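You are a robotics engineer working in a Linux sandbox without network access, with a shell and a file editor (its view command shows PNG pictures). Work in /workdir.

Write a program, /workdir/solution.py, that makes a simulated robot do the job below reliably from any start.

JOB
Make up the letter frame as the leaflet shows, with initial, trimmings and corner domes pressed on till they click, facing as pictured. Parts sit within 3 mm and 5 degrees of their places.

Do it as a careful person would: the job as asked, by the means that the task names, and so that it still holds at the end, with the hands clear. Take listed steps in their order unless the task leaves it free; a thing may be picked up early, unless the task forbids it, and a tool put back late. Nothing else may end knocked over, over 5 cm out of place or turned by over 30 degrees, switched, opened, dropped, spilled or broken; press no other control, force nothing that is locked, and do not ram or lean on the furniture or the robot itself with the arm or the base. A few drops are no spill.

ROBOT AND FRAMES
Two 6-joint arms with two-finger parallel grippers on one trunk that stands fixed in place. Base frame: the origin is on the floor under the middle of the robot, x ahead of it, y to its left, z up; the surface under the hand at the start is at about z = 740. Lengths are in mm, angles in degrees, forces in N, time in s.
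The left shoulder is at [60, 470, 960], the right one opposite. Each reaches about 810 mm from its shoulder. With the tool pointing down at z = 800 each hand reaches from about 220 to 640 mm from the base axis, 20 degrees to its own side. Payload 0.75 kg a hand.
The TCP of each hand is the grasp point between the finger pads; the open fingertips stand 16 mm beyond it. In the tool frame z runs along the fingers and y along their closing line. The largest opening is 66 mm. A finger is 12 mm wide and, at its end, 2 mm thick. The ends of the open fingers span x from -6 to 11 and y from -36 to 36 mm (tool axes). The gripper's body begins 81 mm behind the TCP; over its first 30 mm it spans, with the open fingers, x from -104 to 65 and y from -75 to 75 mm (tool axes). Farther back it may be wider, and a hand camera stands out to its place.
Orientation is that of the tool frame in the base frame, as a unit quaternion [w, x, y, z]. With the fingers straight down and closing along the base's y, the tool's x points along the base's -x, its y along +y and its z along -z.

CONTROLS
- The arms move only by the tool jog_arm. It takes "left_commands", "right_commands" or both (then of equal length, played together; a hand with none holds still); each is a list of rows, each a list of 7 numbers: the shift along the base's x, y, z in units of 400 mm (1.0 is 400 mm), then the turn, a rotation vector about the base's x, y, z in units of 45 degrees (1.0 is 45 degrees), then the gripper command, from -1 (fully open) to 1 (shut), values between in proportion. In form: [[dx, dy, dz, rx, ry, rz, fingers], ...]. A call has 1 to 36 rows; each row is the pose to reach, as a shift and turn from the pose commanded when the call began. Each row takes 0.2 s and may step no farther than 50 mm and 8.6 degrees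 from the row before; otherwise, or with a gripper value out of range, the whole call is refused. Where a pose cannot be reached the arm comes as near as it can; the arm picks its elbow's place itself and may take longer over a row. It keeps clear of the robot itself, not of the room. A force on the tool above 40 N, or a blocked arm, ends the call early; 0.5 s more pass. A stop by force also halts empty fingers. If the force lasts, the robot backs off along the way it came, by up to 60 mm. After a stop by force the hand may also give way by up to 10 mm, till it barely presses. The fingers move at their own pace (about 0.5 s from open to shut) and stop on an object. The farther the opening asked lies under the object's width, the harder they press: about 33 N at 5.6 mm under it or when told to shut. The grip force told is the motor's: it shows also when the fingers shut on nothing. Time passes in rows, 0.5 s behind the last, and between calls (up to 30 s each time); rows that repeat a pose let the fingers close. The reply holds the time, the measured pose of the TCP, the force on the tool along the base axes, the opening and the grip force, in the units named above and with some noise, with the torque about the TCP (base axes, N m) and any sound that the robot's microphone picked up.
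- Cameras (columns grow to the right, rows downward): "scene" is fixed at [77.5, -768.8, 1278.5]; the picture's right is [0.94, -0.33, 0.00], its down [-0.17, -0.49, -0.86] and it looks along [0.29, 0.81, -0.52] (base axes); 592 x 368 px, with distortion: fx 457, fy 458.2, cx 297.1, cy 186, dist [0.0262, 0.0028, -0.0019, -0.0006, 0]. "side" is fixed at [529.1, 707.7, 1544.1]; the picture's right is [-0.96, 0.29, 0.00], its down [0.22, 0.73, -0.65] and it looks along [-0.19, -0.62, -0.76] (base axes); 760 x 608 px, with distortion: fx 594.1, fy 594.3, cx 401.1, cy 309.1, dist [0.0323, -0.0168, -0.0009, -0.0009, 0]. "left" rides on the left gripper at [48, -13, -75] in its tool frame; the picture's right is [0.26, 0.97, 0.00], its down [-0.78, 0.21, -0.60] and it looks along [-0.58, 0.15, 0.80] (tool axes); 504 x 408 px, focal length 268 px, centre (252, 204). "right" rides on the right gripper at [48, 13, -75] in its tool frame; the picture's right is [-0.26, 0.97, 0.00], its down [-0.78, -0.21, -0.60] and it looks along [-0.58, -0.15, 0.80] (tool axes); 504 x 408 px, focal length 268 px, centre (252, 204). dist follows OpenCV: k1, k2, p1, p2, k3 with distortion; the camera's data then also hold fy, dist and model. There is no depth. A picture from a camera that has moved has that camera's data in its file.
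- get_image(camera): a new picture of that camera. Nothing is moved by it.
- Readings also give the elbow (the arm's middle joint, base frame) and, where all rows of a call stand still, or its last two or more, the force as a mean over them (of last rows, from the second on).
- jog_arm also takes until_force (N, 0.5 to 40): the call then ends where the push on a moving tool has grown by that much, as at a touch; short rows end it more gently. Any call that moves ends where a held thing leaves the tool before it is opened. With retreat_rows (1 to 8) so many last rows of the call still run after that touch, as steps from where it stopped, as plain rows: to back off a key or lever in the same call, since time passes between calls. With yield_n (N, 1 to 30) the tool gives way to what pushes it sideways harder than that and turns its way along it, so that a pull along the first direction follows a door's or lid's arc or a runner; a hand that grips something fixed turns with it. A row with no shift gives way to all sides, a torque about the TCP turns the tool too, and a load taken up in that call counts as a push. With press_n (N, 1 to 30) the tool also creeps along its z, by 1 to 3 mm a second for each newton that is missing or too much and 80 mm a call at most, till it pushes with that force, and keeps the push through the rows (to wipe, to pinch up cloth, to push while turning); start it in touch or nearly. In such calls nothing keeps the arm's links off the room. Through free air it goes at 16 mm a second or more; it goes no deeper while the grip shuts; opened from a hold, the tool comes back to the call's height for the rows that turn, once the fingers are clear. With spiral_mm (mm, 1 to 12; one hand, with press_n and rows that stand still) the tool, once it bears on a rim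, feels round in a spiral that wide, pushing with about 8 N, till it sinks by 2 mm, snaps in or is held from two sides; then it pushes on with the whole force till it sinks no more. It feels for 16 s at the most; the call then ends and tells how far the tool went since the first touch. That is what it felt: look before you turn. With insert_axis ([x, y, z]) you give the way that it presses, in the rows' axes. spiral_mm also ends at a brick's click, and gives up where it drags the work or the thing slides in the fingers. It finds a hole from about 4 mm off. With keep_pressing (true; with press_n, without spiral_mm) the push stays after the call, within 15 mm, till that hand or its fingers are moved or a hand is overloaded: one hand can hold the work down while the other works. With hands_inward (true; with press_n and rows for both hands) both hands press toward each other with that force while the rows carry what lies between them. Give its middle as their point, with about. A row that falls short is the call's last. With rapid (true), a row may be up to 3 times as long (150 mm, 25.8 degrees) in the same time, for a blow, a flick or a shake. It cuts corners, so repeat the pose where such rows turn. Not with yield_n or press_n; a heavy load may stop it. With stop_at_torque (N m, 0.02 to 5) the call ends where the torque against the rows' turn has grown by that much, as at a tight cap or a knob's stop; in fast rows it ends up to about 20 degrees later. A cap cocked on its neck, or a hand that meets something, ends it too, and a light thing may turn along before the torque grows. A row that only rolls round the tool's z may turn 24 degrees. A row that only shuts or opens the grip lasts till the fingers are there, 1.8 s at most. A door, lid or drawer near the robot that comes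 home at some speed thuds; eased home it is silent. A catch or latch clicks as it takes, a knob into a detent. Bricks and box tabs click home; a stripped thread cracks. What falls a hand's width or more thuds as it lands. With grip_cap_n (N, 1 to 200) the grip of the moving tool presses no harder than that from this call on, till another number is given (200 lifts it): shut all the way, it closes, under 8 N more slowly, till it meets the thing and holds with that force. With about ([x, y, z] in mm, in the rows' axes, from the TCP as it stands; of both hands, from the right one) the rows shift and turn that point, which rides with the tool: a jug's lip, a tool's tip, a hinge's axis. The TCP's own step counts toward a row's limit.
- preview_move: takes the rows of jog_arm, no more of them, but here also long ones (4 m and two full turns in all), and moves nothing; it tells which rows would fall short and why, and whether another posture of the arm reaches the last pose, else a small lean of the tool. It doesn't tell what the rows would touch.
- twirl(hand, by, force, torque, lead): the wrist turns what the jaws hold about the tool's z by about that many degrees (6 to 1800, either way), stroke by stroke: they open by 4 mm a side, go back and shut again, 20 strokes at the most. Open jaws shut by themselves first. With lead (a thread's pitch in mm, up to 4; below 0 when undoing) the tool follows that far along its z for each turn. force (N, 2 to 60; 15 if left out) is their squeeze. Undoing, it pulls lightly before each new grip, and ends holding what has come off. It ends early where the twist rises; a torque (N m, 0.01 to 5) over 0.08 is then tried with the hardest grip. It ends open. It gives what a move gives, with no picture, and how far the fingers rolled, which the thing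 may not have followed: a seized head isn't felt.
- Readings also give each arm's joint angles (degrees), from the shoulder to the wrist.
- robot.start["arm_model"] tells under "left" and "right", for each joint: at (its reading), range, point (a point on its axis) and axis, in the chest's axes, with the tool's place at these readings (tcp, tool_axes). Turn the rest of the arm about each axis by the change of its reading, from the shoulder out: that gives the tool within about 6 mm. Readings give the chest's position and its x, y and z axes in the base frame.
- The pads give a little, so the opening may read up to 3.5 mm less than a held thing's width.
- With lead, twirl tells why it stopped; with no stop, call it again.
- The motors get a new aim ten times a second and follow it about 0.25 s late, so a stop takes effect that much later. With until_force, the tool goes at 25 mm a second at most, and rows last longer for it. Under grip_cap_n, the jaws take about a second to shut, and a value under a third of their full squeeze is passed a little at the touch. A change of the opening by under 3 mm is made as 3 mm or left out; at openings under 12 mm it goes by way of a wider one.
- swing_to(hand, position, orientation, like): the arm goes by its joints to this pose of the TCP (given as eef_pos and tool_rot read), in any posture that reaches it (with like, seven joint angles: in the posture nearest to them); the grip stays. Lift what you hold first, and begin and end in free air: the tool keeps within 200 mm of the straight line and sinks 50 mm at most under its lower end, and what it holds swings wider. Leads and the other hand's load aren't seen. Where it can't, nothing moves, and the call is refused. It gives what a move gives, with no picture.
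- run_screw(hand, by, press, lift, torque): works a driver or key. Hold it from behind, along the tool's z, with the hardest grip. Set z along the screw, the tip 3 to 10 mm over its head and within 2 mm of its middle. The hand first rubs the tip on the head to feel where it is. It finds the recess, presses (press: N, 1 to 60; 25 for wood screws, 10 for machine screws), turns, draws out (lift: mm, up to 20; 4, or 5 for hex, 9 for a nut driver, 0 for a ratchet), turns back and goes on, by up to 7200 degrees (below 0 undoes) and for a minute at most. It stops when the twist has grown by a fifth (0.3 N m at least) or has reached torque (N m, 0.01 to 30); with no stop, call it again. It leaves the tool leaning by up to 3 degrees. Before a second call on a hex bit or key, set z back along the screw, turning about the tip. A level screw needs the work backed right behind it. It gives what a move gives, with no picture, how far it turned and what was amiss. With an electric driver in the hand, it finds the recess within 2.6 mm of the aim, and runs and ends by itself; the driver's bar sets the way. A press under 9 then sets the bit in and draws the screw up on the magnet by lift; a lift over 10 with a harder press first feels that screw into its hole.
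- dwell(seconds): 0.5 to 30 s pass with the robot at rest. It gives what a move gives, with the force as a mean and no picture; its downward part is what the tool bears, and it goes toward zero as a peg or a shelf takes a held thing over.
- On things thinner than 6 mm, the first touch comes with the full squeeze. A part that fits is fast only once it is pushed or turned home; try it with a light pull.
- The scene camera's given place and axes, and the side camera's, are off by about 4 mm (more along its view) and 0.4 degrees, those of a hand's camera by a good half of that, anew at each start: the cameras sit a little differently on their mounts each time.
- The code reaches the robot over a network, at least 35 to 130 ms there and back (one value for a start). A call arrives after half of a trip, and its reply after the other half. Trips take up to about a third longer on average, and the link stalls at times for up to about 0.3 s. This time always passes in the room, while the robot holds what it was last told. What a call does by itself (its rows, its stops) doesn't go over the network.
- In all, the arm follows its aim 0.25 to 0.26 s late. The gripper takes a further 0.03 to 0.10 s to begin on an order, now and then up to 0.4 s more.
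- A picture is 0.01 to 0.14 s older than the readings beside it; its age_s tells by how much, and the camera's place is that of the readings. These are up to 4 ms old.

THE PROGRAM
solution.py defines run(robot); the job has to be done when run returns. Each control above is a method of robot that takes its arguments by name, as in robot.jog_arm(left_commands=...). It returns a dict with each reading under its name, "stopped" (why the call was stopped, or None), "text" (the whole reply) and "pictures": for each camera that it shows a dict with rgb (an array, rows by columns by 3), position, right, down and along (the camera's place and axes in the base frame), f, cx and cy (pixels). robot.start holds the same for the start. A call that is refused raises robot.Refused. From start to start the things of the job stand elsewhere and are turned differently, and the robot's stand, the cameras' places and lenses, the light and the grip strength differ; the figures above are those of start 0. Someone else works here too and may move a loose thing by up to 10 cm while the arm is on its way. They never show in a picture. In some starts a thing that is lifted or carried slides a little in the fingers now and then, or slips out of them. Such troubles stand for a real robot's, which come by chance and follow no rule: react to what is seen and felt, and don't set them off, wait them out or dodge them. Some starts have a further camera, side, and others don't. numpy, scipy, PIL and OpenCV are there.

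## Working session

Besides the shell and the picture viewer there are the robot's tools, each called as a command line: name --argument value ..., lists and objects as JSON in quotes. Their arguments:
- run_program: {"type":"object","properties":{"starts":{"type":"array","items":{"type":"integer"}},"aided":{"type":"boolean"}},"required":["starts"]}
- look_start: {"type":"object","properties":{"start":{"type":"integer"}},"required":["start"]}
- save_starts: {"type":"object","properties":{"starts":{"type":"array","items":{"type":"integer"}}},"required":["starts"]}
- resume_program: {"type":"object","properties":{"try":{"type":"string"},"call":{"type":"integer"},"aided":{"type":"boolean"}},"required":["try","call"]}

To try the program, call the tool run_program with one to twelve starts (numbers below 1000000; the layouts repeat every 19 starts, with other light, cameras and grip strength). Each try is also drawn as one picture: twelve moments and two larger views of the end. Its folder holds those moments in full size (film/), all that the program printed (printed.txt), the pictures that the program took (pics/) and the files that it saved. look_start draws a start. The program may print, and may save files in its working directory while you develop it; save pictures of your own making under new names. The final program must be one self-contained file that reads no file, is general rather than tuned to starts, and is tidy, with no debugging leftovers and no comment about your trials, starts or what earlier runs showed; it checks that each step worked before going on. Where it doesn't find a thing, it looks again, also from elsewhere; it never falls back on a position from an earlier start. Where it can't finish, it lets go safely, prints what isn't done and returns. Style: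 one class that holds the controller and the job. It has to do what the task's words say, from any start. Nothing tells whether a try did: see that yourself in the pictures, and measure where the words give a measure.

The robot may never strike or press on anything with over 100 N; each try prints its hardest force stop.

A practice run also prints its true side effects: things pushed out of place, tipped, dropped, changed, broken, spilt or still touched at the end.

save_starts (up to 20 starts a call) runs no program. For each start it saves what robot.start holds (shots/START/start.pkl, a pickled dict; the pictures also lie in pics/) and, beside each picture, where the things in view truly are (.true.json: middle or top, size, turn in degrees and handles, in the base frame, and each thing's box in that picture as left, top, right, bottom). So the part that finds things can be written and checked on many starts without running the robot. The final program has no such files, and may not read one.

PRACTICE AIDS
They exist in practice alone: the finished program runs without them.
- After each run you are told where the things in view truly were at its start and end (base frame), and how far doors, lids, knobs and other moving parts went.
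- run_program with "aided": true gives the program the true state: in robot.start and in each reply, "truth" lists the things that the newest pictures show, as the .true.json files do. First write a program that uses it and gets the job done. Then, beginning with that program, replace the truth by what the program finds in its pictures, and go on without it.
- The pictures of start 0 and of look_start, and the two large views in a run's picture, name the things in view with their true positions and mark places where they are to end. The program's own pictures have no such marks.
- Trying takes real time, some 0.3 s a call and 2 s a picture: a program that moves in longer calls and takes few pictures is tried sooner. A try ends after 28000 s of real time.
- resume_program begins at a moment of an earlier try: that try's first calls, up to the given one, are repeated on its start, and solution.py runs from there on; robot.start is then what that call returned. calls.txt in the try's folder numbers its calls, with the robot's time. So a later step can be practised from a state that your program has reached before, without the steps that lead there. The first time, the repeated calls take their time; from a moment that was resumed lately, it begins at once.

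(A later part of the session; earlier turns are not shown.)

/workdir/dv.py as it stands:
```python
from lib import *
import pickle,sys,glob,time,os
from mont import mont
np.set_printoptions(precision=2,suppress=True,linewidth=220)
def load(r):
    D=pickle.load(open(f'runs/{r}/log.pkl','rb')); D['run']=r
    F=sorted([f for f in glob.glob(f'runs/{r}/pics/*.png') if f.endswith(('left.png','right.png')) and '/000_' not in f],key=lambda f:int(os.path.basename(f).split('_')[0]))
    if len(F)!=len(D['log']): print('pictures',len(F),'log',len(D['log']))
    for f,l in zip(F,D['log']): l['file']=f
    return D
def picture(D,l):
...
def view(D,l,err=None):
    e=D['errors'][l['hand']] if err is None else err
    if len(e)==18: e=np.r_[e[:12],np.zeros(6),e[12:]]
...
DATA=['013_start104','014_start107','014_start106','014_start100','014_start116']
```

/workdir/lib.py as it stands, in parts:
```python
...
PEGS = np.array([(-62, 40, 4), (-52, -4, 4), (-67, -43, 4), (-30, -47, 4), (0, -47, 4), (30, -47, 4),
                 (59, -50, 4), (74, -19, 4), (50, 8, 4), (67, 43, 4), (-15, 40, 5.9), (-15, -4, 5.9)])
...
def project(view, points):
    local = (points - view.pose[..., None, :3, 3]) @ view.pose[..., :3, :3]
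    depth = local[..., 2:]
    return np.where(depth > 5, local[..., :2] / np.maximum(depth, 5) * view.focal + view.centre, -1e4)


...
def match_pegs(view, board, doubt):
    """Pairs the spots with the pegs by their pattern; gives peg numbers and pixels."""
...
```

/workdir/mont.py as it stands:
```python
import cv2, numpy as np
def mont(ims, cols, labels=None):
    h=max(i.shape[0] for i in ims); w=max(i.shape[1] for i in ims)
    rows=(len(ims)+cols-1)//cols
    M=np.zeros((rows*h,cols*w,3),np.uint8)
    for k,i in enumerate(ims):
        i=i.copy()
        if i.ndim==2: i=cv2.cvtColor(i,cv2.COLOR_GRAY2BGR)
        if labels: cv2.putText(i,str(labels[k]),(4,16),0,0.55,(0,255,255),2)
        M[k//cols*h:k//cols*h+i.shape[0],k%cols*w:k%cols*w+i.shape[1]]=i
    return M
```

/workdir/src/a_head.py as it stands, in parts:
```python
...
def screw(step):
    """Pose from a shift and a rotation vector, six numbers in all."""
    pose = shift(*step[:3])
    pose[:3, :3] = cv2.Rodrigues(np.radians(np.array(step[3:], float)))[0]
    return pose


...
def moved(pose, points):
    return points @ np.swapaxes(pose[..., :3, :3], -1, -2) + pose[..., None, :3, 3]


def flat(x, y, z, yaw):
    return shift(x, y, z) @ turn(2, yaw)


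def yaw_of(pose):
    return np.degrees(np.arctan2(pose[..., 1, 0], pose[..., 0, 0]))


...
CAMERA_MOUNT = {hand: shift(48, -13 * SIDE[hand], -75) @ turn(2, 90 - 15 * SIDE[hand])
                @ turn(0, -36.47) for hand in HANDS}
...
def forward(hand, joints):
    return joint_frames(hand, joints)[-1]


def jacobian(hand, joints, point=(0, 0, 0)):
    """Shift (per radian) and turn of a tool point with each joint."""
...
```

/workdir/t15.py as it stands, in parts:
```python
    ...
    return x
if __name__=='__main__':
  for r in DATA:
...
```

```bash
cd /workdir; cat > t18.py <<'E'
from dv import *
def sights(D):
    S=[]
    for l in D['log']:
        if l['tag']!='cal': continue
        v=view(D,l); n,p=match_pegs(v,D['board'],15)
        if len(set(n))>=4 and l['q'][1]>0 and abs(l['q'][0])>12: S.append(Record(hand=l['hand'],joints=l['q'],numbers=n,pixels=p,focal=267.5,centre=v.centre,n=l['n'],lag=l['lag'],now=l['now']))
    return S
def fit(D,S,h,feat,sig,name,verbose=False):
    S=[s for s in S if s.hand==h]; Q=np.array([s.joints for s in S]); L=np.array([s.lag for s in S]); G=jacobian(h,Q)[:,2]
    F=np.array([np.ones_like(Q)]+feat(Q,L,G,S)); sg=np.r_[np.repeat([3]+sig,6),2.2,2.2,5,.3,.3,.3]; k=len(F)*6
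    b=np.r_[D['board'][:2,3],748,yaw_of(D['board'])]
    def res(x,split=False):
        e=x[:-4]*sg; TT=forward(h,Q+(F*e[:k].reshape(-1,1,6)).sum(0))@CAMERA_MOUNT[h]@screw(e[k:]); W=moved(flat(*(b+x[-4:]*[3,3,.5,.5])),PEGS)
        r=[(project(Record(pose=T,**vars(s)),W[s.numbers])-s.pixels).ravel() for T,s in zip(TT,S)]
        if split: return r
        r=np.concatenate(r)/.25
        return np.r_[np.sign(r)*np.sqrt(2*(np.sqrt(1+r*r)-1)+1e-12),x]
    r=least_squares(res,np.zeros(len(sg)+4),max_nfev=40); e=r.x[:-4]*sg; R=res(r.x,True)
    print(f'{name:14s} cost {r.cost:.0f} rms {np.sqrt(np.mean(np.concatenate(R)**2)):.2f} n {len(np.concatenate(R))}',e[6:k])
    if verbose:
        for s,a,g in zip(S,R,G): print('   ',s.n,s.joints.round(),a.reshape(-1,2).mean(0),a.reshape(-1,2).std(0),'lag',s.lag,g[3:5].round())
if __name__=='__main__':
  for r,h in(('017_start116','right'),('017_start116','left'),('017_start104','right'),('017_start104','left')):
    D=load(r); S=sights(D); print(r,h)
    fit(D,S,h,lambda Q,L,G,S:[G/1000],[3],'base')
    fit(D,S,h,lambda Q,L,G,S:[G/1000,L],[3,.15],'lag',r[-3:]=='116' and h=='right')
    fit(D,S,h,lambda Q,L,G,S:[G/1000,np.tanh((L-.002*G*[0,3,1,1,1,0])/.1)],[3,.3],'play-')
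    fit(D,S,h,lambda Q,L,G,S:[G/1000,np.sin(np.radians(Q)),np.cos(np.radians(Q))],[3,1,1],'ecc')
    fit(D,S,h,lambda Q,L,G,S:[G/1000,Q/57],[3,1],'gain')
E
python t18.py
```

```text
017_start116 right
base           cost 680 rms 0.84 n 374 [ 0.    0.38 -0.83  0.98  2.96  0.  ]
lag            cost 628 rms 0.80 n 374 [ 0.    0.64 -0.94  0.81  2.68  0.    0.14  0.02  0.06  0.02 -0.01  0.15]
    115 [  30.   62.   32.   37.   98. -108.] [ 1.44 -1.73] [0.4  0.21] lag [-0.16  1.31 -0.58  0.67  0.69  0.1 ] [119.  36.]
    118 [ 50.  50.  71.  18.  18. -22.] [ 0.08 -0.04] [0.27 0.33] lag [ 0.13 -1.19  0.17  0.21 -0.21 -0.15] [  17. -124.]
    122 [ 70.  49.  60. -41.  70. 105.] [0.06 0.25] [0.09 0.3 ] lag [ 0.18  0.36 -0.28 -0.49  0.57  0.32] [-117.   13.]
    126 [ 44.  46.  61.  20.  67. -79.] [-0.81  0.34] [0.19 0.27] lag [-0.16 -1.19 -0.3   0.32  0.3  -0.35] [ 60. -17.]
    130 [ 61.  47.  65. -25.  29.  40.] [-0.03 -1.1 ] [0.13 0.38] lag [ 0.1  -0.95  0.2  -0.23 -0.15  0.36] [ -37. -110.]
    133 [ 48.  63.  30.  -1.  82. -49.] [0.24 0.17] [0.39 0.65] lag [-0.18  0.94  0.21  0.22  0.   -0.39] [ -2. -18.]
    147 [ 42.  61.  46.  34.  42. -53.] [-1.34 -0.11] [0.19 0.39] lag [-0.09 -0.71  0.44  0.38 -0.24 -0.17] [ 71. -79.]
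    150 [ 61.  61.  42. -35.  44.  61.] [0.25 0.24] [0.32 0.17] lag [ 0.15  1.02  0.15 -0.43 -0.1   0.34] [-77. -82.]
    153 [ 33.  42.  75.  34.  29. -48.] [-0.09  0.4 ] [0.11 0.2 ] lag [-0.19 -0.97 -0.04  0.73  0.07 -0.5 ] [ 48. -87.]
    156 [  47.   59.   27.   -0.   88. -110.] [0.9  0.54] [0.31 0.12] lag [ 0.17  1.01  0.12 -0.11  0.15 -0.21] [ -2. -19.]
    160 [ 67.  34.  90. -50.  47. 100.] [-0.08  0.09] [0.09 0.15] lag [ 0.1  -1.11  0.35 -0.41 -0.02  0.25] [-93.   6.]
    164 [ 42.  47.  53.   6.  55. -18.] [0.5  0.03] [0.19 0.44] lag [-0.2   1.34 -0.49  0.54  0.48 -0.47] [ 18. -81.]
    167 [ 31.  40.  78.  45.  52. -90.] [-0.73  0.38] [0.1  0.39] lag [-0.21 -0.85 -0.08  0.71  0.32 -0.27] [99. -2.]
    170 [ 53.  37.  84.  39.  25. -54.] [-0.35  0.92] [0.09 0.32] lag [ 0.14 -0.97  0.17 -0.11 -0.36  0.41] [ 46. -77.]
    173 [45. 36. 82. -7. 18. 12.] [ 2.1  -0.76] [0.36 0.46] lag [-0.04  0.98 -0.29 -0.88 -0.35  1.07] [  -6. -137.]
    176 [ 59.  46.  55. -19.  63.  67.] [-0.21 -0.16] [0.08 0.3 ] lag [ 0.04  1.36 -0.56  0.08  0.38 -0.12] [-57. -47.]
    179 [ 50.  62.  33. -11.  62.  35.] [-0.78 -2.38] [0.74 0.98] lag [-0.11  1.37 -0.44  0.03  0.25 -0.03] [-34. -75.]
    182 [ 57.  53.  45.  -1.  79. -60.] [-1.48 -0.18] [0.25 0.17] lag [ 0.15 -1.18 -0.01  0.06  0.38  0.12] [ -3. -11.]
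    185 [ 34.  56.  36.  14.  70. -46.] [0.5  0.41] [0.18 0.21] lag [-0.26  0.53  1.34  0.54 -1.14 -0.18] [ 45. -60.]
    189 [ 56.  34.  90. -29.  17.  42.] [ 0.11 -1.33] [0.15 0.52] lag [ 0.2  -0.98  0.19 -1.29 -0.15  1.48] [ -23. -108.]
    195 [ 34.  53.  50.  40.  73. -93.] [-0.75  0.07] [0.11 0.35] lag [-0.1   1.69 -1.09  0.46  0.83  0.03] [119.  -2.]
    198 [48. 42. 68. -3. 48. 12.] [-0.26 -0.09] [0.14 0.22] lag [ 0.15 -1.32  0.57 -0.19 -0.49  0.56] [ -8. -76.]
    201 [ 70.  46.  63. -40.  45.  73.] [-0.17  0.39] [0.14 0.3 ] lag [ 0.1   1.45 -0.44 -0.53 -0.13  0.63] [-87. -57.]
    204 [ 59.  53.  44.   7.  60. -21.] [-0.01  0.13] [0.28 0.21] lag [-0.24  1.43 -0.66  0.51  0.55 -0.23] [ 22. -79.]
    207 [61. 41. 76. -0. 20.  3.] [ 0.89 -0.94] [0.22 0.28] lag [ 0.15 -1.12  0.2  -0.1  -0.13  0.26] [  -0. -136.]
    210 [57. 52. 54. -7. 50. 23.] [0.   0.25] [0.16 0.19] lag [-0.17  1.19 -0.18 -0.13  0.21  0.35] [-19. -81.]
play-          cost 624 rms 0.81 n 374 [ 0.    0.29 -0.37  1.63  2.8  -0.    0.03  0.01 -0.01 -0.01 -0.01  0.13]
ecc            cost 425 rms 0.59 n 374 [-0.    1.57 -3.81 -0.13 -1.14 -0.    0.49  0.72 -0.62 -0.42  0.2  -0.12  0.26 -0.23 -0.78  0.37 -0.76  0.02]
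gain           cost 531 rms 0.69 n 374 [ 0.    3.56 -6.51 -2.12 -1.27 -0.    0.19  1.12  0.71  0.04  1.1  -0.01]
017_start116 left
base           cost 220 rms 0.40 n 318 [ 0.    0.12 -0.1   0.06  0.04  0.  ]
lag            cost 214 rms 0.39 n 318 [-0.    0.08  0.03  0.04  0.07  0.   -0.02  0.    0.01  0.04 -0.02  0.09]
play-          cost 212 rms 0.39 n 318 [ 0.   -0.02  0.   -0.01 -0.07 -0.   -0.   -0.   -0.01  0.   -0.02  0.01]
ecc            cost 190 rms 0.37 n 318 [ 0.    0.67 -0.74  0.03  0.8   0.    0.31  0.15  0.04  0.08 -0.12  0.04 -0.29  0.07  0.05  0.03  0.01  0.02]
gain           cost 209 rms 0.39 n 318 [ 0.    0.49 -0.43 -0.12  0.55  0.    0.04  0.08 -0.    0.06 -0.06  0.03]
017_start104 right
base           cost 151 rms 0.30 n 322 [ 0.    0.44 -0.52 -0.23  0.05  0.  ]
lag            cost 146 rms 0.29 n 322 [ 0.    0.4  -0.51 -0.49 -0.05 -0.    0.04  0.    0.02  0.03  0.02 -0.05]
play-          cost 146 rms 0.29 n 322 [ 0.    0.44 -0.62 -0.28 -0.   -0.    0.    0.    0.01 -0.    0.02 -0.03]
ecc            cost 124 rms 0.27 n 322 [ 0.   -0.16  0.19 -0.22 -0.4  -0.    0.08  0.58 -0.27 -0.02  0.16 -0.   -0.11  0.48 -0.22  0.08  0.05 -0.02]
gain           cost 132 rms 0.28 n 322 [-0.    0.49 -0.57  0.15 -0.04  0.    0.18  0.16  0.09 -0.05  0.06 -0.  ]
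017_start104 left
base           cost 131 rms 0.30 n 298 [ 0.   -0.19  0.44  0.44 -0.23 -0.  ]
lag            cost 119 rms 0.28 n 298 [-0.   -0.16  0.7   1.2   0.44  0.    0.   -0.   -0.05 -0.06 -0.09  0.13]
play-          cost 116 rms 0.28 n 298 [-0.   -0.11  0.53  0.81 -0.03 -0.   -0.    0.   -0.02 -0.01 -0.02  0.04]
ecc            cost 116 rms 0.28 n 298 [-0.   -0.64  0.92  0.4  -0.66 -0.   -0.12 -0.49  0.12  0.01  0.09  0.02  0.07 -0.47 -0.02 -0.11 -0.02  0.07]
gain           cost 124 rms 0.29 n 298 [ 0.    0.03  0.22  0.08 -0.34 -0.   -0.02  0.08  0.04  0.06  0.06  0.03]
```

```bash
cd /workdir; ls; ls src runs; wc -l src/*.py; cat mk.sh
```

```text
ba.pkl
ba.py
base.py
boards.pkl
cal0.pkl
dry.py
dv.py
e1.py
e2.py
e3.py
e4.py
e5.py
e6.py
geo.py
kin.py
lib.py
mk.sh
mont.py
pics
runs
sheet.py
shots
solution.py
src
start0
t1.py
t10.py
t11.py
t12.py
t13.py
t14.py
t15.py
t16.py
t17.py
t18.py
t2.py
t3.py
t4.py
t5.py
t6.py
t7.py
t8.py
t9.py
v
runs:
002_start0
003_start0
004_start0
005_start0
006_start0
007_start0
007_start1
008_start0
008_start1
009_start0
010_start0
011_start0
012_start0
013_start104
014_start100
014_start106
014_start107
014_start116
015_start116
016_start116
017_start104
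017_start116

src:
a_head.py
b_kit.py
c_vision.py
d_motion.py
dev.py
e10.py
e11.py
e7.py
e8.py
e9.py
x0.py
x1.py
  182 src/a_head.py
    9 src/b_kit.py
  107 src/c_vision.py
  270 src/d_motion.py
   30 src/dev.py
   29 src/e10.py
    4 src/e11.py
   34 src/e7.py
    8 src/e8.py
   17 src/e9.py
   95 src/x0.py
   55 src/x1.py
  840 total
#!/bin/bash
# mk.sh [experiment]: builds solution.py
cd /workdir/src
if [ -z "$1" ]; then cat a_head.py b_kit.py c_vision.py d_motion.py e_job.py z_run.py > ../solution.py
else cat a_head.py b_kit.py c_vision.py d_motion.py $(ls e_job.py 2>/dev/null) dev.py $1 > ../solution.py; fi
cat a_head.py b_kit.py c_vision.py d_motion.py $(ls e_job.py 2>/dev/null) > ../lib.py
```

```bash
cd /workdir; cat src/a_head.py src/b_kit.py src/c_vision.py
```

```text
"""Makes up the rose letter frame with two soft arms and their hand cameras.

The arms are first calibrated on the pegs of the board. Each part is then found by its colour,
measured by fitting its outline, gripped, measured again in the fingers, set on its peg and
pressed home. Lengths are in mm, angles in degrees, forces in N; poses are 4 x 4 matrices.
"""
from itertools import product
from types import SimpleNamespace as Record

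import cv2
import numpy as np
from scipy.optimize import least_squares
from scipy.spatial.transform import Rotation


# ---------------------------------------------------------------- geometry

def turn(axis, degrees):
    """Pose(s) turned about the x, y or z axis (0, 1, 2)."""
    angle = np.radians(degrees)
    pose = np.broadcast_to(np.eye(4), np.shape(angle) + (4, 4)).copy()
    i, j = (axis + 1) % 3, (axis + 2) % 3
    pose[..., i, i] = pose[..., j, j] = np.cos(angle)
    pose[..., j, i], pose[..., i, j] = np.sin(angle), -np.sin(angle)
    return pose


def shift(x=0., y=0., z=0.):
    """Pose(s) moved without a turn."""
    offset = np.stack(np.broadcast_arrays(x, y, z), -1)
    pose = np.broadcast_to(np.eye(4), offset.shape[:-1] + (4, 4)).copy()
    pose[..., :3, 3] = offset
    return pose


def screw(step):
    """Pose from a shift and a rotation vector, six numbers in all."""
    pose = shift(*step[:3])
    pose[:3, :3] = cv2.Rodrigues(np.radians(np.array(step[3:], float)))[0]
    return pose


def rotation_between(start, end):
    """Rotation vector, in the outer axes, that turns one pose into the other."""
    matrix = end[..., :3, :3] @ np.swapaxes(start[..., :3, :3], -1, -2)
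    return Rotation.from_matrix(matrix).as_rotvec(degrees=True)


def moved(pose, points):
    return points @ np.swapaxes(pose[..., :3, :3], -1, -2) + pose[..., None, :3, 3]


def flat(x, y, z, yaw):
    return shift(x, y, z) @ turn(2, yaw)


def yaw_of(pose):
    return np.degrees(np.arctan2(pose[..., 1, 0], pose[..., 0, 0]))


def slope_of(pose):
    return np.degrees(np.arccos(np.clip(pose[..., 2, 2], -1, 1)))


def wrapped(degrees, period=360):
    return (degrees + period / 2) % period - period / 2


inverse = np.linalg.inv
norm = np.linalg.norm


# ---------------------------------------------------------------- the robot

HANDS = ('left', 'right')
SIDE = {'left': 1, 'right': -1}
SHOULDER = {'left': np.array([60., 470, 960]), 'right': np.array([60., -470, 960])}
JOINT_SIGNS = {'left': np.array([-1, 1, 1, -1, 1, -1]), 'right': np.ones(6)}
ELBOW_OFFSET, LINK, WRIST_TO_TCP = 59.55, 300., 199.7
STIFFNESS = np.array([6e3, 6e3, 7e3, 2e3, 2e3, 2e3])    # N mm for each degree of lag
FULL_OPENING = 66.
PINCH = np.array([4., 0., 12.])    # the spot between the pads that holds a part, in tool axes
CAMERA_MOUNT = {hand: shift(48, -13 * SIDE[hand], -75) @ turn(2, 90 - 15 * SIDE[hand])
                @ turn(0, -36.47) for hand in HANDS}
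# Spread of an arm's unknowns: each joint's offset, sag and wind-up; the camera's shift and turn.
ERROR_SPREAD = np.repeat([3., 3., .15, 2.2, 5., .3], [6, 6, 6, 2, 1, 3])


def joint_frames(hand, joints):
    """Frames of the six joints and, last, of the tool."""
    waist = shift(*SHOULDER[hand]) @ turn(2, joints[..., 0])
    upper = waist @ turn(1, joints[..., 1])
    fore = upper @ shift(ELBOW_OFFSET, 0, LINK) @ turn(1, joints[..., 2])
    roll = fore @ shift(z=LINK) @ turn(2, joints[..., 3])
    wrist = roll @ turn(1, joints[..., 4])
    spin = wrist @ turn(2, joints[..., 5])
    return waist, upper, fore, roll, wrist, spin, spin @ shift(z=WRIST_TO_TCP)


def forward(hand, joints):
    return joint_frames(hand, joints)[-1]


def jacobian(hand, joints, point=(0, 0, 0)):
    """Shift (per radian) and turn of a tool point with each joint."""
    *frames, tool = joint_frames(hand, joints)
    tip = tool[..., :3, :3] @ np.array(point, float) + tool[..., :3, 3]
    axes = [frame[..., :3, axis] for frame, axis in zip(frames, (2, 1, 1, 2, 1, 2))]
    return np.stack([np.concatenate([np.cross(axis, tip - frame[..., :3, 3]), axis], -1)
                     for frame, axis in zip(frames, axes)], -1)


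def arm_joints(hand, wrist):
    """Waist, shoulder and elbow for a place of the wrist; a stretched arm if out of reach."""
    x, y, z = np.moveaxis(wrist - SHOULDER[hand], -1, 0)
    upper, radius = np.hypot(LINK, ELBOW_OFFSET), np.hypot(x, y)
    span = np.clip(np.hypot(radius, z), 10, upper + LINK - 1e-3)
    line = np.arctan2(radius, z)
    shoulder = line - np.arccos((upper ** 2 + span ** 2 - LINK ** 2) / (2 * upper * span))
    shoulder = shoulder - np.arctan2(ELBOW_OFFSET, LINK)
    forearm = line + np.arccos((LINK ** 2 + span ** 2 - upper ** 2) / (2 * LINK * span))
    return np.degrees(np.stack([np.arctan2(y, x), shoulder, forearm - shoulder], -1))


def backward(hand, pose):
    arm = arm_joints(hand, pose[..., :3, 3] - WRIST_TO_TCP * pose[..., :3, 2])
    rest = turn(1, -arm[..., 1] - arm[..., 2]) @ turn(2, -arm[..., 0]) @ pose
    wrist = [np.arctan2(rest[..., 1, 2], rest[..., 0, 2]), np.radians(slope_of(rest)),
             np.arctan2(rest[..., 2, 1], -rest[..., 2, 0])]
    return np.concatenate([arm, np.degrees(np.stack(wrist, -1))], -1)


def joint_error(hand, joints, errors, lag=0):
    """How far the joints truly lie from their readings, with the lag behind their command."""
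    return errors[:6] + errors[6:12] * jacobian(hand, joints)[..., 2, :] / 1000 + errors[12:18] * lag


def camera_pose(hand, joints, errors, lag):
    tool = forward(hand, joints + joint_error(hand, joints, errors, lag))
    return tool @ CAMERA_MOUNT[hand] @ screw(errors[18:])


def play_of_joints(hand, joints):
    """Middle and half width of the band in which friction holds a joint off its command."""
    friction = np.zeros_like(joints) + [.17, .3, .3, .22, .22, .22]
    friction[..., 1] += .0016 * abs(jacobian(hand, joints)[..., 2, 1])
    return friction * [0, -1, 0, 0, 0, 0] - [0, .45, .25, .03, .17, .03], friction


def strain(joints):
    """Cost of a posture; over 100 it is past a joint's limit or has a straight wrist."""
    value = np.concatenate([joints[..., [1]], -joints[..., [2, 4]], abs(joints[..., 3:])], -1)
    easy, limit = np.array([[54, -40, -36, 110, 105, 140], [67, -17, -19, 155, 121, 167]])
    share = np.maximum(value - easy, 0) / (limit - easy)
    return (2 * share ** 2 + 100 * share * (share > 1)).sum(-1)


def pointing(heading, tilt):
    """Tool pose about the pinch: fingers tilted from straight down toward a heading."""
    return turn(2, heading) @ turn(1, 180 - np.asarray(tilt, float)) @ shift(*-PINCH)


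def tip_drop(tilt):
    """How far the lowest corner of the fingertips lies under the pinch."""
    return 4.5 * np.cos(np.radians(tilt)) + 4.2 * np.sin(np.radians(tilt))


def finger_points(opening, side):
    """Points on one finger, from its tip up to its carriage, in tool axes."""
    depths = np.array([0, 4, 9, 15, 22, 30, 42, 57.])
    blade = [(8.2 + .255 * d - across * (9.8 + .385 * d), opening / 2 + out * (1.5 + .3 * d), 16.5 - d)
             for d, across, out in product(depths, (0, .5, 1), (0, 1))]
    carriage = list(product((-10, 31.5), opening / 2 + np.array([0, 15, 30]), (-42, -62)))
    return np.array(blade + carriage) * [1, side, 1]


def hand_points(hand, opening):
    body = [*product((-34, 34), (-75, -38, 0, 38, 75), (-81, -111)),
            *product((-104, -70), (-32, 32), (-81, -111, -140)),
            *product((40, 65), -13 * SIDE[hand] + np.array([-14, 0, 14]), (-62, -88))]
    return np.vstack([finger_points(opening, 1), finger_points(opening, -1), body])


# ---------------------------------------------------------------- the kit
# Board axes: u to the right and v away from the robot, from the middle of its top face.

BOARD_SIZE, BOARD_TOP = (230, 180), 748.
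PEGS = np.array([(-62, 40, 4), (-52, -4, 4), (-67, -43, 4), (-30, -47, 4), (0, -47, 4), (30, -47, 4),
                 (59, -50, 4), (74, -19, 4), (50, 8, 4), (67, 43, 4), (-15, 40, 5.9), (-15, -4, 5.9)])
CARRY_HEIGHT = 44    # over the board; clears everything that lies on the table


# ---------------------------------------------------------------- pictures

def make_view(picture, pose=None, mount=None, opening=None):
    """A picture with its camera; for a hand camera, also where the fingers hide the scene."""
    if pose is None:
        pose = shift(*picture['position'])
        pose[:3, :3] = np.array([picture[axis] for axis in ('right', 'down', 'along')]).T
    image = cv2.GaussianBlur(picture['rgb'].astype(np.float32), (0, 0), .6)
    view = Record(image=image, pose=pose, focal=picture['f'],
                  centre=np.array([picture['cx'], picture['cy']]) - .5,
                  clear=np.zeros(image.shape[:2], np.uint8))
    view.clear[2:-2, 2:-2] = 1
    if mount is not None:
        mounted = Record(**{**vars(view), 'pose': mount})
        for side in (1, -1):
            points = finger_points(opening, side)
            for piece in (points[:-12], points[-18:]):
                hull = cv2.convexHull(np.int32(project(mounted, piece).round()))
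                cv2.fillConvexPoly(view.clear, hull, 0)
                cv2.polylines(view.clear, [hull], True, 0, 7)
    return view


def project(view, points):
    local = (points - view.pose[..., None, :3, 3]) @ view.pose[..., :3, :3]
    depth = local[..., 2:]
    return np.where(depth > 5, local[..., :2] / np.maximum(depth, 5) * view.focal + view.centre, -1e4)


def on_plane(view, pixels, height):
    rays = np.c_[(pixels - view.centre) / view.focal, np.ones(len(pixels))] @ view.pose[:3, :3].T
    return view.pose[:3, 3] + rays * (height - view.pose[2, 3]) / np.minimum(rays[:, 2:], -1e-3)


def sample(image, pixels):
    pixels = np.float32(pixels)
    values = cv2.remap(image, pixels[None] if pixels.ndim == 2 else pixels, None, cv2.INTER_LINEAR)
    return values[0] if pixels.ndim == 2 else values


def overhead(view, corner, cells, pitch):
    """The picture laid on a level plane, rows along x and columns along y, and what shows of it."""
    grid = np.moveaxis(np.mgrid[:cells[0], :cells[1], :1][..., 0], 0, -1) * pitch + corner
    pixels = project(view, grid)
    return sample(view.image, pixels), sample(view.clear, pixels) > 0


def greenness(image):
    """Hardly changed by shade, or by warm or cool light."""
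    return np.log(image + 4) @ [-1, 2, -1]


def board_in(view):
    """Pose of the green patch that is most like the board in size, and how far off that size is."""
    corner, pitch = np.array([200, -450, BOARD_TOP]), 3.
    image, shown = overhead(view, corner, (200, 300), pitch)
    green = cv2.morphologyEx(np.uint8((greenness(image) > .4) & shown), cv2.MORPH_OPEN, np.ones((3, 3)))
    best = (np.inf, None)
    for outline in cv2.findContours(green, cv2.RETR_EXTERNAL, cv2.CHAIN_APPROX_NONE)[0]:
        middle, size, angle = cv2.minAreaRect(outline[:, 0, ::-1].astype(np.float32))
        misfit = abs(np.sort(size)[::-1] * pitch / BOARD_SIZE - 1).sum()
        misfit += abs(cv2.contourArea(outline) * pitch ** 2 / np.prod(BOARD_SIZE) - 1)
        if misfit < best[0]:
            x, y = corner[:2] + np.array(middle) * pitch
            best = (misfit, flat(x, y, BOARD_TOP, wrapped(angle, 90) - 90))
    return best


def peg_spots(view):
    """Middles of the small wooden spots that lie wholly on green."""
    red = np.log((view.image[..., 0] + 4) / (view.image[..., 1] + 4))
    around = (cv2.medianBlur(np.uint8(np.clip(128 + 200 * red, 0, 255)), 31) - 128.) / 200
    green = greenness(view.image) > .35
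    count, labels, boxes, _ = cv2.connectedComponentsWithStats(np.uint8(red - around > .17))
    spots = []
    for label, (x, y, width, height, area) in enumerate(boxes):
        box = np.s_[y - 3:y + height + 3, x - 3:x + width + 3]
        if not (10 < area < 500 and area > .4 * width * height and min(x, y) >= 3
                and view.clear[box].all()):
            continue
        spot = np.uint8(labels[box] == label)
        near, inner, outer = (cv2.dilate(spot, np.ones((size, size))) for size in (3, 5, 7))
        ring = outer > inner
        low, high = np.median(red[box][ring]), np.percentile(red[box][spot > 0], 70)
        if green[box][ring].mean() > .95 and red[box][ring].max() < low + .6 * (high - low):
            weight = np.clip(((red[box] - low) / (high - low) - .2) / .6, 0, 1) * near
            spots.append((np.mgrid[box] * weight).sum((1, 2))[::-1] / weight.sum())
    return np.array(spots).reshape(-1, 2)


def match_pegs(view, board, doubt):
    """Pairs the spots with the pegs by their pattern; gives peg numbers and pixels."""
    pixels = peg_spots(view)
    seen = on_plane(view, pixels, board[2, 3] + 4)[:, :2] @ [1, 1j]
    known = moved(board, PEGS)[:, :2] @ [1, 1j]
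    pairs = np.argwhere(abs(seen[:, None] - known) < doubt)
    best, numbers, good = 0, np.zeros(len(seen), int), np.zeros(len(seen), bool)
    for (i, a), (j, b) in product(pairs, pairs):
        scale = (known[a] - known[b]) / (seen[i] - seen[j]) if i < j else 0
        if abs(scale - 1) < .3:
            gaps = abs((known[a] + scale * (seen - seen[i]))[:, None] - known)
            score = np.maximum(0, 1 - gaps.min(1) / 8).sum()
            if score > best:
                best, numbers, good = score, gaps.argmin(1), gaps.min(1) < 8
    return numbers[good], pixels[good]
```

```bash
cd /workdir; cat src/d_motion.py; cat src/dev.py; cat dv.py
```

```text
class FrameMaker:
    """Drives both arms, keeps track of the parts and does the job."""

    def __init__(self, robot):
        self.robot = robot
        self.now = robot.start
        self.errors = {hand: np.zeros(24) for hand in HANDS}
        self.aim = {hand: self.readings(hand) for hand in HANDS}
        self.drag = {hand: np.zeros(6) for hand in HANDS}
        self.opening = {hand: FULL_OPENING for hand in HANDS}
        self.white = {hand: np.ones(3) for hand in HANDS}
        self.board = flat(500, 0, BOARD_TOP, -90)
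        self.right_limit = -np.inf
        self.sightings = []
        self.parts = []
        self.held = None
        self.clicks = 0

    # ------------------------------------------------------------ moving the arms

    def readings(self, hand):
        """The joint angles, sharpened with the reading of the tool's pose."""
        joints = np.array(self.now[f'{hand}_joint angles'])[[0, 1, 3, 4, 5, 6]] * JOINT_SIGNS[hand]
        read = shift(*self.now[f'{hand}_eef_pos'])
        read[:3, :3] = Rotation.from_quat(np.roll(self.now[f'{hand}_tool_rot'], -1)).as_matrix()
        pose, rates = forward(hand, joints), jacobian(hand, joints)
        rows = np.vstack([np.radians(rates[:3]) / .07, rates[3:] / .08, np.eye(6) / .05])
        gaps = np.r_[(read - pose)[:3, 3] / .07, rotation_between(pose, read) / .08, np.zeros(6)]
        return joints + np.linalg.lstsq(rows, gaps, rcond=None)[0]

    def lag(self, hand):
        """How far the joints trail their command, beyond what gravity explains."""
        joints = self.readings(hand)
        return self.aim[hand] - joints - play_of_joints(hand, joints)[0]

    def tool(self, hand, joints=None):
        """Where the tool truly is now, or would be at these readings."""
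        joints, lag = (self.readings(hand), self.lag(hand)) if joints is None else (joints, 0)
        return forward(hand, joints + joint_error(hand, joints, self.errors[hand], lag))

    def joints_for(self, hand, pose):
        """The readings at which the tool truly has this pose."""
        joints = backward(hand, pose)
        return joints - joint_error(hand, joints, self.errors[hand])

    def note(self, reply):
        self.now = reply
        heard = ' '.join(line for line in reply['text'].splitlines() if line.startswith('heard'))
        self.clicks += 'snap' in heard or 'click' in heard

    def swing(self, hand, joints):
        """Sets the command outright; rows can only move it from where it stands."""
        pose = forward(hand, joints)
        quaternion = np.roll(Rotation.from_matrix(pose[:3, :3]).as_quat(), 1)
        like = np.insert(joints * JOINT_SIGNS[hand], 2, 0)
        self.note(self.robot.swing_to(hand=hand, position=pose[:3, 3].tolist(),
                                      orientation=quaternion.tolist(), like=like.tolist()))
        self.aim[hand] = np.array(joints, float)

    def play(self, hand, path, opening=None, **options):
        """Commands the joints along a path; raises if the robot stops on the way."""
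        if opening is not None:
            self.opening[hand] = float(np.clip(opening, 0, FULL_OPENING))
        steps, last = [], self.aim[hand]
        for joints in path:
            before, after = forward(hand, last), forward(hand, joints)
            count = int(max(norm((after - before)[:3, 3]) / 40, norm(rotation_between(before, after)) / 7,
                            abs(joints - last).max() / 7)) + 1
            steps.extend(np.linspace(last, joints, count + 1)[1:])
            last = joints
        for first in range(0, len(steps), 36):
            chunk = np.array(steps[first:first + 36])
            origin, poses = forward(hand, self.aim[hand]), forward(hand, chunk)
            rows = np.c_[(poses - origin)[:, :3, 3] / 400, rotation_between(origin, poses) / 45,
                         np.full(len(chunk), 1 - 2 * self.opening[hand] / FULL_OPENING)]
            self.note(self.robot.jog_arm(**{f'{hand}_commands': rows.tolist()}, **options))
            self.aim[hand] = chunk[-1]
            if self.now['stopped']:
                self.aim[hand] = self.readings(hand)
                raise InterruptedError(f"the {hand} arm was stopped: {self.now['stopped']}")

    def set_fingers(self, hand, opening, **options):
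        self.play(hand, [self.aim[hand]] * 6, opening, **options)

    def floor_for_travel(self, points):
        """Least height for a travelling hand: over the table, the robot's stand and the next kit."""
        stand = np.clip(2 * (215 - points[..., 0]), 0, 65)
        neighbour = np.clip(2 * (self.right_limit + 25 - points[..., 1]), 0, 50)
        return self.board[2, 3] + CARRY_HEIGHT + np.maximum(stand, neighbour)

    def past_leaflet(self, points):
        """How far points lie beyond a plane in front of the leaflet, which leans back."""
        return points[..., 0] - self.board[0, 3] - 115 - .47 * (points[..., 2] - self.board[2, 3] + 8)

    def travel(self, hand, pose, opening=None):
        """Goes by the joints to a pose in free air, lifted and drawn back wherever it must be."""
        start, end = self.readings(hand), self.joints_for(hand, pose)
        path = np.linspace(start, end, int(abs(end - start).max() / 3.5) + 2)
        points = hand_points(hand, FULL_OPENING)
        if self.held and self.held.hand == hand:
            points = np.vstack([points, moved(self.held.pose, self.held.part.kind.corners)])
        for _ in range(3):
            world = moved(self.tool(hand, path), points)
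            detour = np.c_[-np.maximum(self.past_leaflet(world).max(1), 0), np.zeros(len(path)),
                           np.maximum((self.floor_for_travel(world) - world[..., 2]).max(1), 0)]
            path[:, :3] = arm_joints(hand, joint_frames(hand, path)[4][:, :3, 3] + detour)
        path = np.vstack([path, end, end])
        self.play(hand, path + play_of_joints(hand, path)[0], opening)
        middle, width = play_of_joints(hand, end)
        if (abs(self.readings(hand) - end) > width + 1).any():
            self.swing(hand, end + middle)

    def glide(self, hand, pose, step=15, opening=None):
        """Goes straight to a pose nearby, leading each joint by its friction."""
        start, joints = self.tool(hand), self.readings(hand)
        offset, rotation = (pose - start)[:3, 3], rotation_between(start, pose)
        count = int(max(norm(offset) / step, norm(rotation) / 5)) + 1
        path = []
        for share in np.arange(1, count + 1) / count:
            between = screw(np.r_[0, 0, 0, rotation * share]) @ start
            between[:3, 3] = start[:3, 3] + offset * share
            target = self.joints_for(hand, between)
            self.drag[hand] = np.clip((target - joints) * count / .1, -1, 1)
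            middle, width = play_of_joints(hand, target)
            lead = middle + self.drag[hand] * width
            path += [target + lead] if path else [joints + lead, target + lead]
            joints = target
        self.play(hand, path + path[-1:], opening)

    def rise(self, hand, height, step=8):
        self.glide(hand, shift(z=height) @ self.tool(hand), step)

    def nudge(self, hand, step):
        """Turns joints by a small step, first taking up the friction of those that reverse."""
        drag, width = np.sign(step), play_of_joints(hand, self.aim[hand])[1]
        self.play(hand, [self.aim[hand] + step + (drag - self.drag[hand]) * width] * 2)
        self.drag[hand] = drag

    def settle(self, hand, point, goal, tolerance, headroom=0):
        """Brings a tool point to a goal or, with headroom, on to the shoulder's arc above it."""
        for _ in range(12):
            rates = np.radians(jacobian(hand, self.readings(hand), point)[:3, :3])
            level = rates - np.outer(rates[:, 1], rates[2] / rates[2, 1])
            gap = goal - moved(self.tool(hand), point[None])[0]
            aside = norm(gap - rates[:, 1] * gap[2] / rates[2, 1])
            if aside < tolerance and (headroom or abs(gap[2]) < .7):
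                break
            step = np.clip(np.linalg.solve(rates, gap), -2, 2)
            step[norm(level * step, axis=0) < .6 * tolerance] = 0
            climb = gap[2] - rates[2, 2] * step[2]
            if headroom:
                climb = climb + headroom + 1.5 if -climb < headroom else 0
            step[1] = climb / rates[2, 1] if abs(climb) > .5 else 0
            self.nudge(hand, np.r_[.85 * step, 0, 0, 0])
        return aside

    def park(self, hand):
        self.travel(hand, shift(290, 400 * SIDE[hand], 900) @ pointing(-10 * SIDE[hand], 0))

    def look(self, hand):
        """A picture from the hand's camera, taken once the arm has come to rest."""
        for _ in range(8):
            before = self.readings(hand)
            self.note(self.robot.dwell(seconds=.5))
            if abs(self.readings(hand) - before).max() < .15:
                break
        picture = self.robot.get_image(camera=hand)['pictures'][hand]
        pose = camera_pose(hand, self.readings(hand), self.errors[hand], self.lag(hand))
        mount = CAMERA_MOUNT[hand] @ screw(self.errors[hand][18:])
        return make_view(picture, pose, mount, self.now[f'{hand}_gripper_width'])

    # ------------------------------------------------------------ calibration

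    def find_board(self):
        """Finds the board roughly, with a fixed camera or else from above with a hand."""
        found = []
        for camera in self.robot.start['pictures']:
            if camera not in HANDS:
                found.append(board_in(make_view(self.robot.get_image(camera=camera)['pictures'][camera])))
        for hand, x in product(HANDS, (440, 360, 500)):
            if found and min(misfit for misfit, _ in found) < .3:
                break
            self.travel(hand, shift(x, 100 * SIDE[hand], 950) @ pointing(-45 * SIDE[hand], 0))
            found.append(board_in(self.look(hand)))
            self.park(hand)
        misfit, board = min(found, key=lambda pair: pair[0])
        if misfit > 1:
            raise RuntimeError('the board was not found')
        self.board = board

    def calibration_poses(self, hand, view):
        """Poses that show many pegs, each as unlike those before it as can be; the highest first."""
        x, y, z, heading, tilt = np.array(list(product(
            range(-150, 31, 45), range(-60, 151, 42), (55, 100), range(-180, 180, 20), (0, 20, 40)))).T
        middle = self.board[:3, 3]
        poses = shift(middle[0] + x, middle[1] + y * SIDE[hand], middle[2] + z) @ pointing(heading, tilt)
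        joints = backward(hand, poses)
        world = moved(poses, hand_points(hand, FULL_OPENING))
        free = (self.past_leaflet(world).max(1) < -20) & (world[..., 2] > self.floor_for_travel(world)).all(1)
        cameras = Record(**{**vars(view), 'pose': poses @ CAMERA_MOUNT[hand]})
        pegs = moved(self.board, PEGS)
        rays = cameras.pose[:, None, :3, 3] - pegs
        shown = sample(cv2.erode(view.clear, np.ones((15, 15))), project(cameras, pegs)) > 0
        shown = (shown & (rays[..., 2] > .42 * norm(rays, axis=-1))).sum(1)
        usable = free & (strain(joints) < 2) & (shown >= 7)
        poses, joints = poses[usable], joints[usable] * [2, 2, 1, .7, 1, .7]
        chosen = np.argmax((shown + z / 20 - tilt / 10)[usable])
        distance = np.full(len(poses), np.inf)
        while distance[chosen] > 0:
            yield poses[chosen]
            distance = np.minimum(distance, norm(joints - joints[chosen], axis=1))
            chosen = distance.argmax()

    def calibrate(self, hand):
        """Learns an arm's joint errors and its camera's mount from pictures of the pegs."""
        good = 0
        for tries, pose in enumerate(self.calibration_poses(hand, self.look(hand))):
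            if good >= 12 or tries >= 26:
                break
            self.travel(hand, pose)
            view = self.look(hand)
            numbers, pixels = match_pegs(view, self.board, 60 if good < 3 else 25)
            if len(set(numbers)) >= (5 if good else 7):
                self.sightings.append(Record(hand=hand, joints=self.readings(hand), lag=self.lag(hand),
                                             numbers=numbers, pixels=pixels, focal=view.focal,
                                             centre=view.centre))
                self.adjust_calibration()
                good = sum(seen.hand == hand for seen in self.sightings)
        if good < 6:
            raise RuntimeError(f'the {hand} camera does not make out the pegs')
        self.park(hand)

    def adjust_calibration(self):
        """Fits both arms and the board to all sightings; drops one that doesn't agree."""
        x, y, z = self.board[:3, 3]
        start = np.r_[self.errors['left'], self.errors['right'], x, y, z, yaw_of(self.board)]

        def misses(values):
            pegs, result = moved(flat(*values[48:]), PEGS), {}
            for hand, errors in zip(HANDS, values[:48].reshape(2, 24)):
                own = [index for index, seen in enumerate(self.sightings) if seen.hand == hand]
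                joints = np.reshape([self.sightings[index].joints for index in own], (-1, 6))
                lags = np.reshape([self.sightings[index].lag for index in own], (-1, 6))
                for index, pose in zip(own, camera_pose(hand, joints, errors, lags)):
                    seen = self.sightings[index]
                    result[index] = project(Record(pose=pose, **vars(seen)), pegs[seen.numbers]) - seen.pixels
            return [result[index].ravel() for index in sorted(result)]

        def residuals(values):
            priors = np.r_[values[:48] / np.tile(ERROR_SPREAD, 2), (values[50] - BOARD_TOP) / .5]
            return np.r_[np.concatenate(misses(values)) / .3, priors]

        values = least_squares(residuals, start, max_nfev=8).x
        values = least_squares(residuals, values, loss='soft_l1', max_nfev=25).x
        misfits = [np.percentile(abs(miss), 70) for miss in misses(values)]
        if max(misfits) > 1.2:
            del self.sightings[int(np.argmax(misfits))]
            values = least_squares(residuals, start, loss='soft_l1').x if self.sightings else start
        self.errors = dict(zip(HANDS, values[:48].reshape(2, 24)))
        self.board = flat(*values[48:])

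    def prepare(self):
        for hand in HANDS:
            pose = shift(290, 400 * SIDE[hand], 940) @ pointing(-10 * SIDE[hand], 0)
            self.swing(hand, backward(hand, pose))
        self.find_board()
        for hand in HANDS:
            self.calibrate(hand)


# ---- development wrapper
import pickle, time, traceback
np.set_printoptions(precision=2,suppress=True,linewidth=220)
class Tap:
    def __init__(s,robot): s.r=robot; s.start=robot.start; s.Refused=robot.Refused; s.n=0; s.last=None
    def __getattr__(s,k):
        def f(**kw):
            s.n+=1; r=getattr(s.r,k)(**kw); s.last=r
            if k!='get_image':
                for ln in r['text'].split('\n'):
                    if not ln.startswith(('left','right','chest','time_s','stops so','stopped in')): print('   >>',s.n,ln[:200])
            return r
        return f
class Dev(FrameMaker):
    def __init__(s,robot): s.log=[]; s.tag=''; s.truth=None; super().__init__(Tap(robot))
    def look(s,hand):
        v=super().look(hand); r=s.robot.last; s.truth=r.get('truth'); v.n=s.robot.n
        s.log.append(dict(n=s.robot.n,tag=s.tag,hand=hand,q=s.readings(hand),lag=s.lag(hand),now={k:v for k,v in s.now.items() if k.startswith(hand)},err=s.errors[hand].copy(),board=s.board.copy(),w=s.now[hand+'_gripper_width'],truth=s.truth,white=s.white[hand].copy(),
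                          held=s.held and (s.held.part.kind.name,s.held.pose.copy()),parts=[(p.kind.name,None if p.pose is None else p.pose.copy(),p.done) for p in s.parts]))
        return v
    def adjust_calibration(s):
        n=len(s.sightings); super().adjust_calibration()
        if len(s.sightings)<n: print('calibration view dropped',s.robot.n,n)
    def report(s):
        for h in HANDS:
            M=[project(Record(pose=camera_pose(h,x.joints,s.errors[h],x.lag),**vars(x)),moved(s.board,PEGS)[x.numbers])-x.pixels for x in s.sightings if x.hand==h]
            print(h,[len(m) for m in M],'rms',np.array([np.sqrt((m**2).mean()) for m in M]),'\n ',s.errors[h])
        print('board',s.board[:3,3],round(yaw_of(s.board),2),'calls',s.robot.n,'cpu',round(time.process_time()))
    def save(s): pickle.dump(dict(log=s.log,errors=s.errors,board=s.board,sight=s.sightings,start=s.robot.start.get('truth')),open('log.pkl','wb'))
from lib import *
import pickle,sys,glob,time,os
from mont import mont
np.set_printoptions(precision=2,suppress=True,linewidth=220)
def load(r):
    D=pickle.load(open(f'runs/{r}/log.pkl','rb')); D['run']=r
    F=sorted([f for f in glob.glob(f'runs/{r}/pics/*.png') if f.endswith(('left.png','right.png')) and '/000_' not in f],key=lambda f:int(os.path.basename(f).split('_')[0]))
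    if len(F)!=len(D['log']): print('pictures',len(F),'log',len(D['log']))
    for f,l in zip(F,D['log']): l['file']=f
    return D
def picture(D,l):
    return dict(rgb=cv2.imread(l['file'])[...,::-1],f=267.5,cx=252.,cy=204.)
def view(D,l,err=None):
    e=D['errors'][l['hand']] if err is None else err
    if len(e)==18: e=np.r_[e[:12],np.zeros(6),e[12:]]
    v=make_view(picture(D,l),camera_pose(l['hand'],l['q'],e,l.get('lag',0)),CAMERA_MOUNT[l['hand']]@screw(e[-6:]),l['w']); return v
DATA=['013_start104','014_start107','014_start106','014_start100','014_start116']
```

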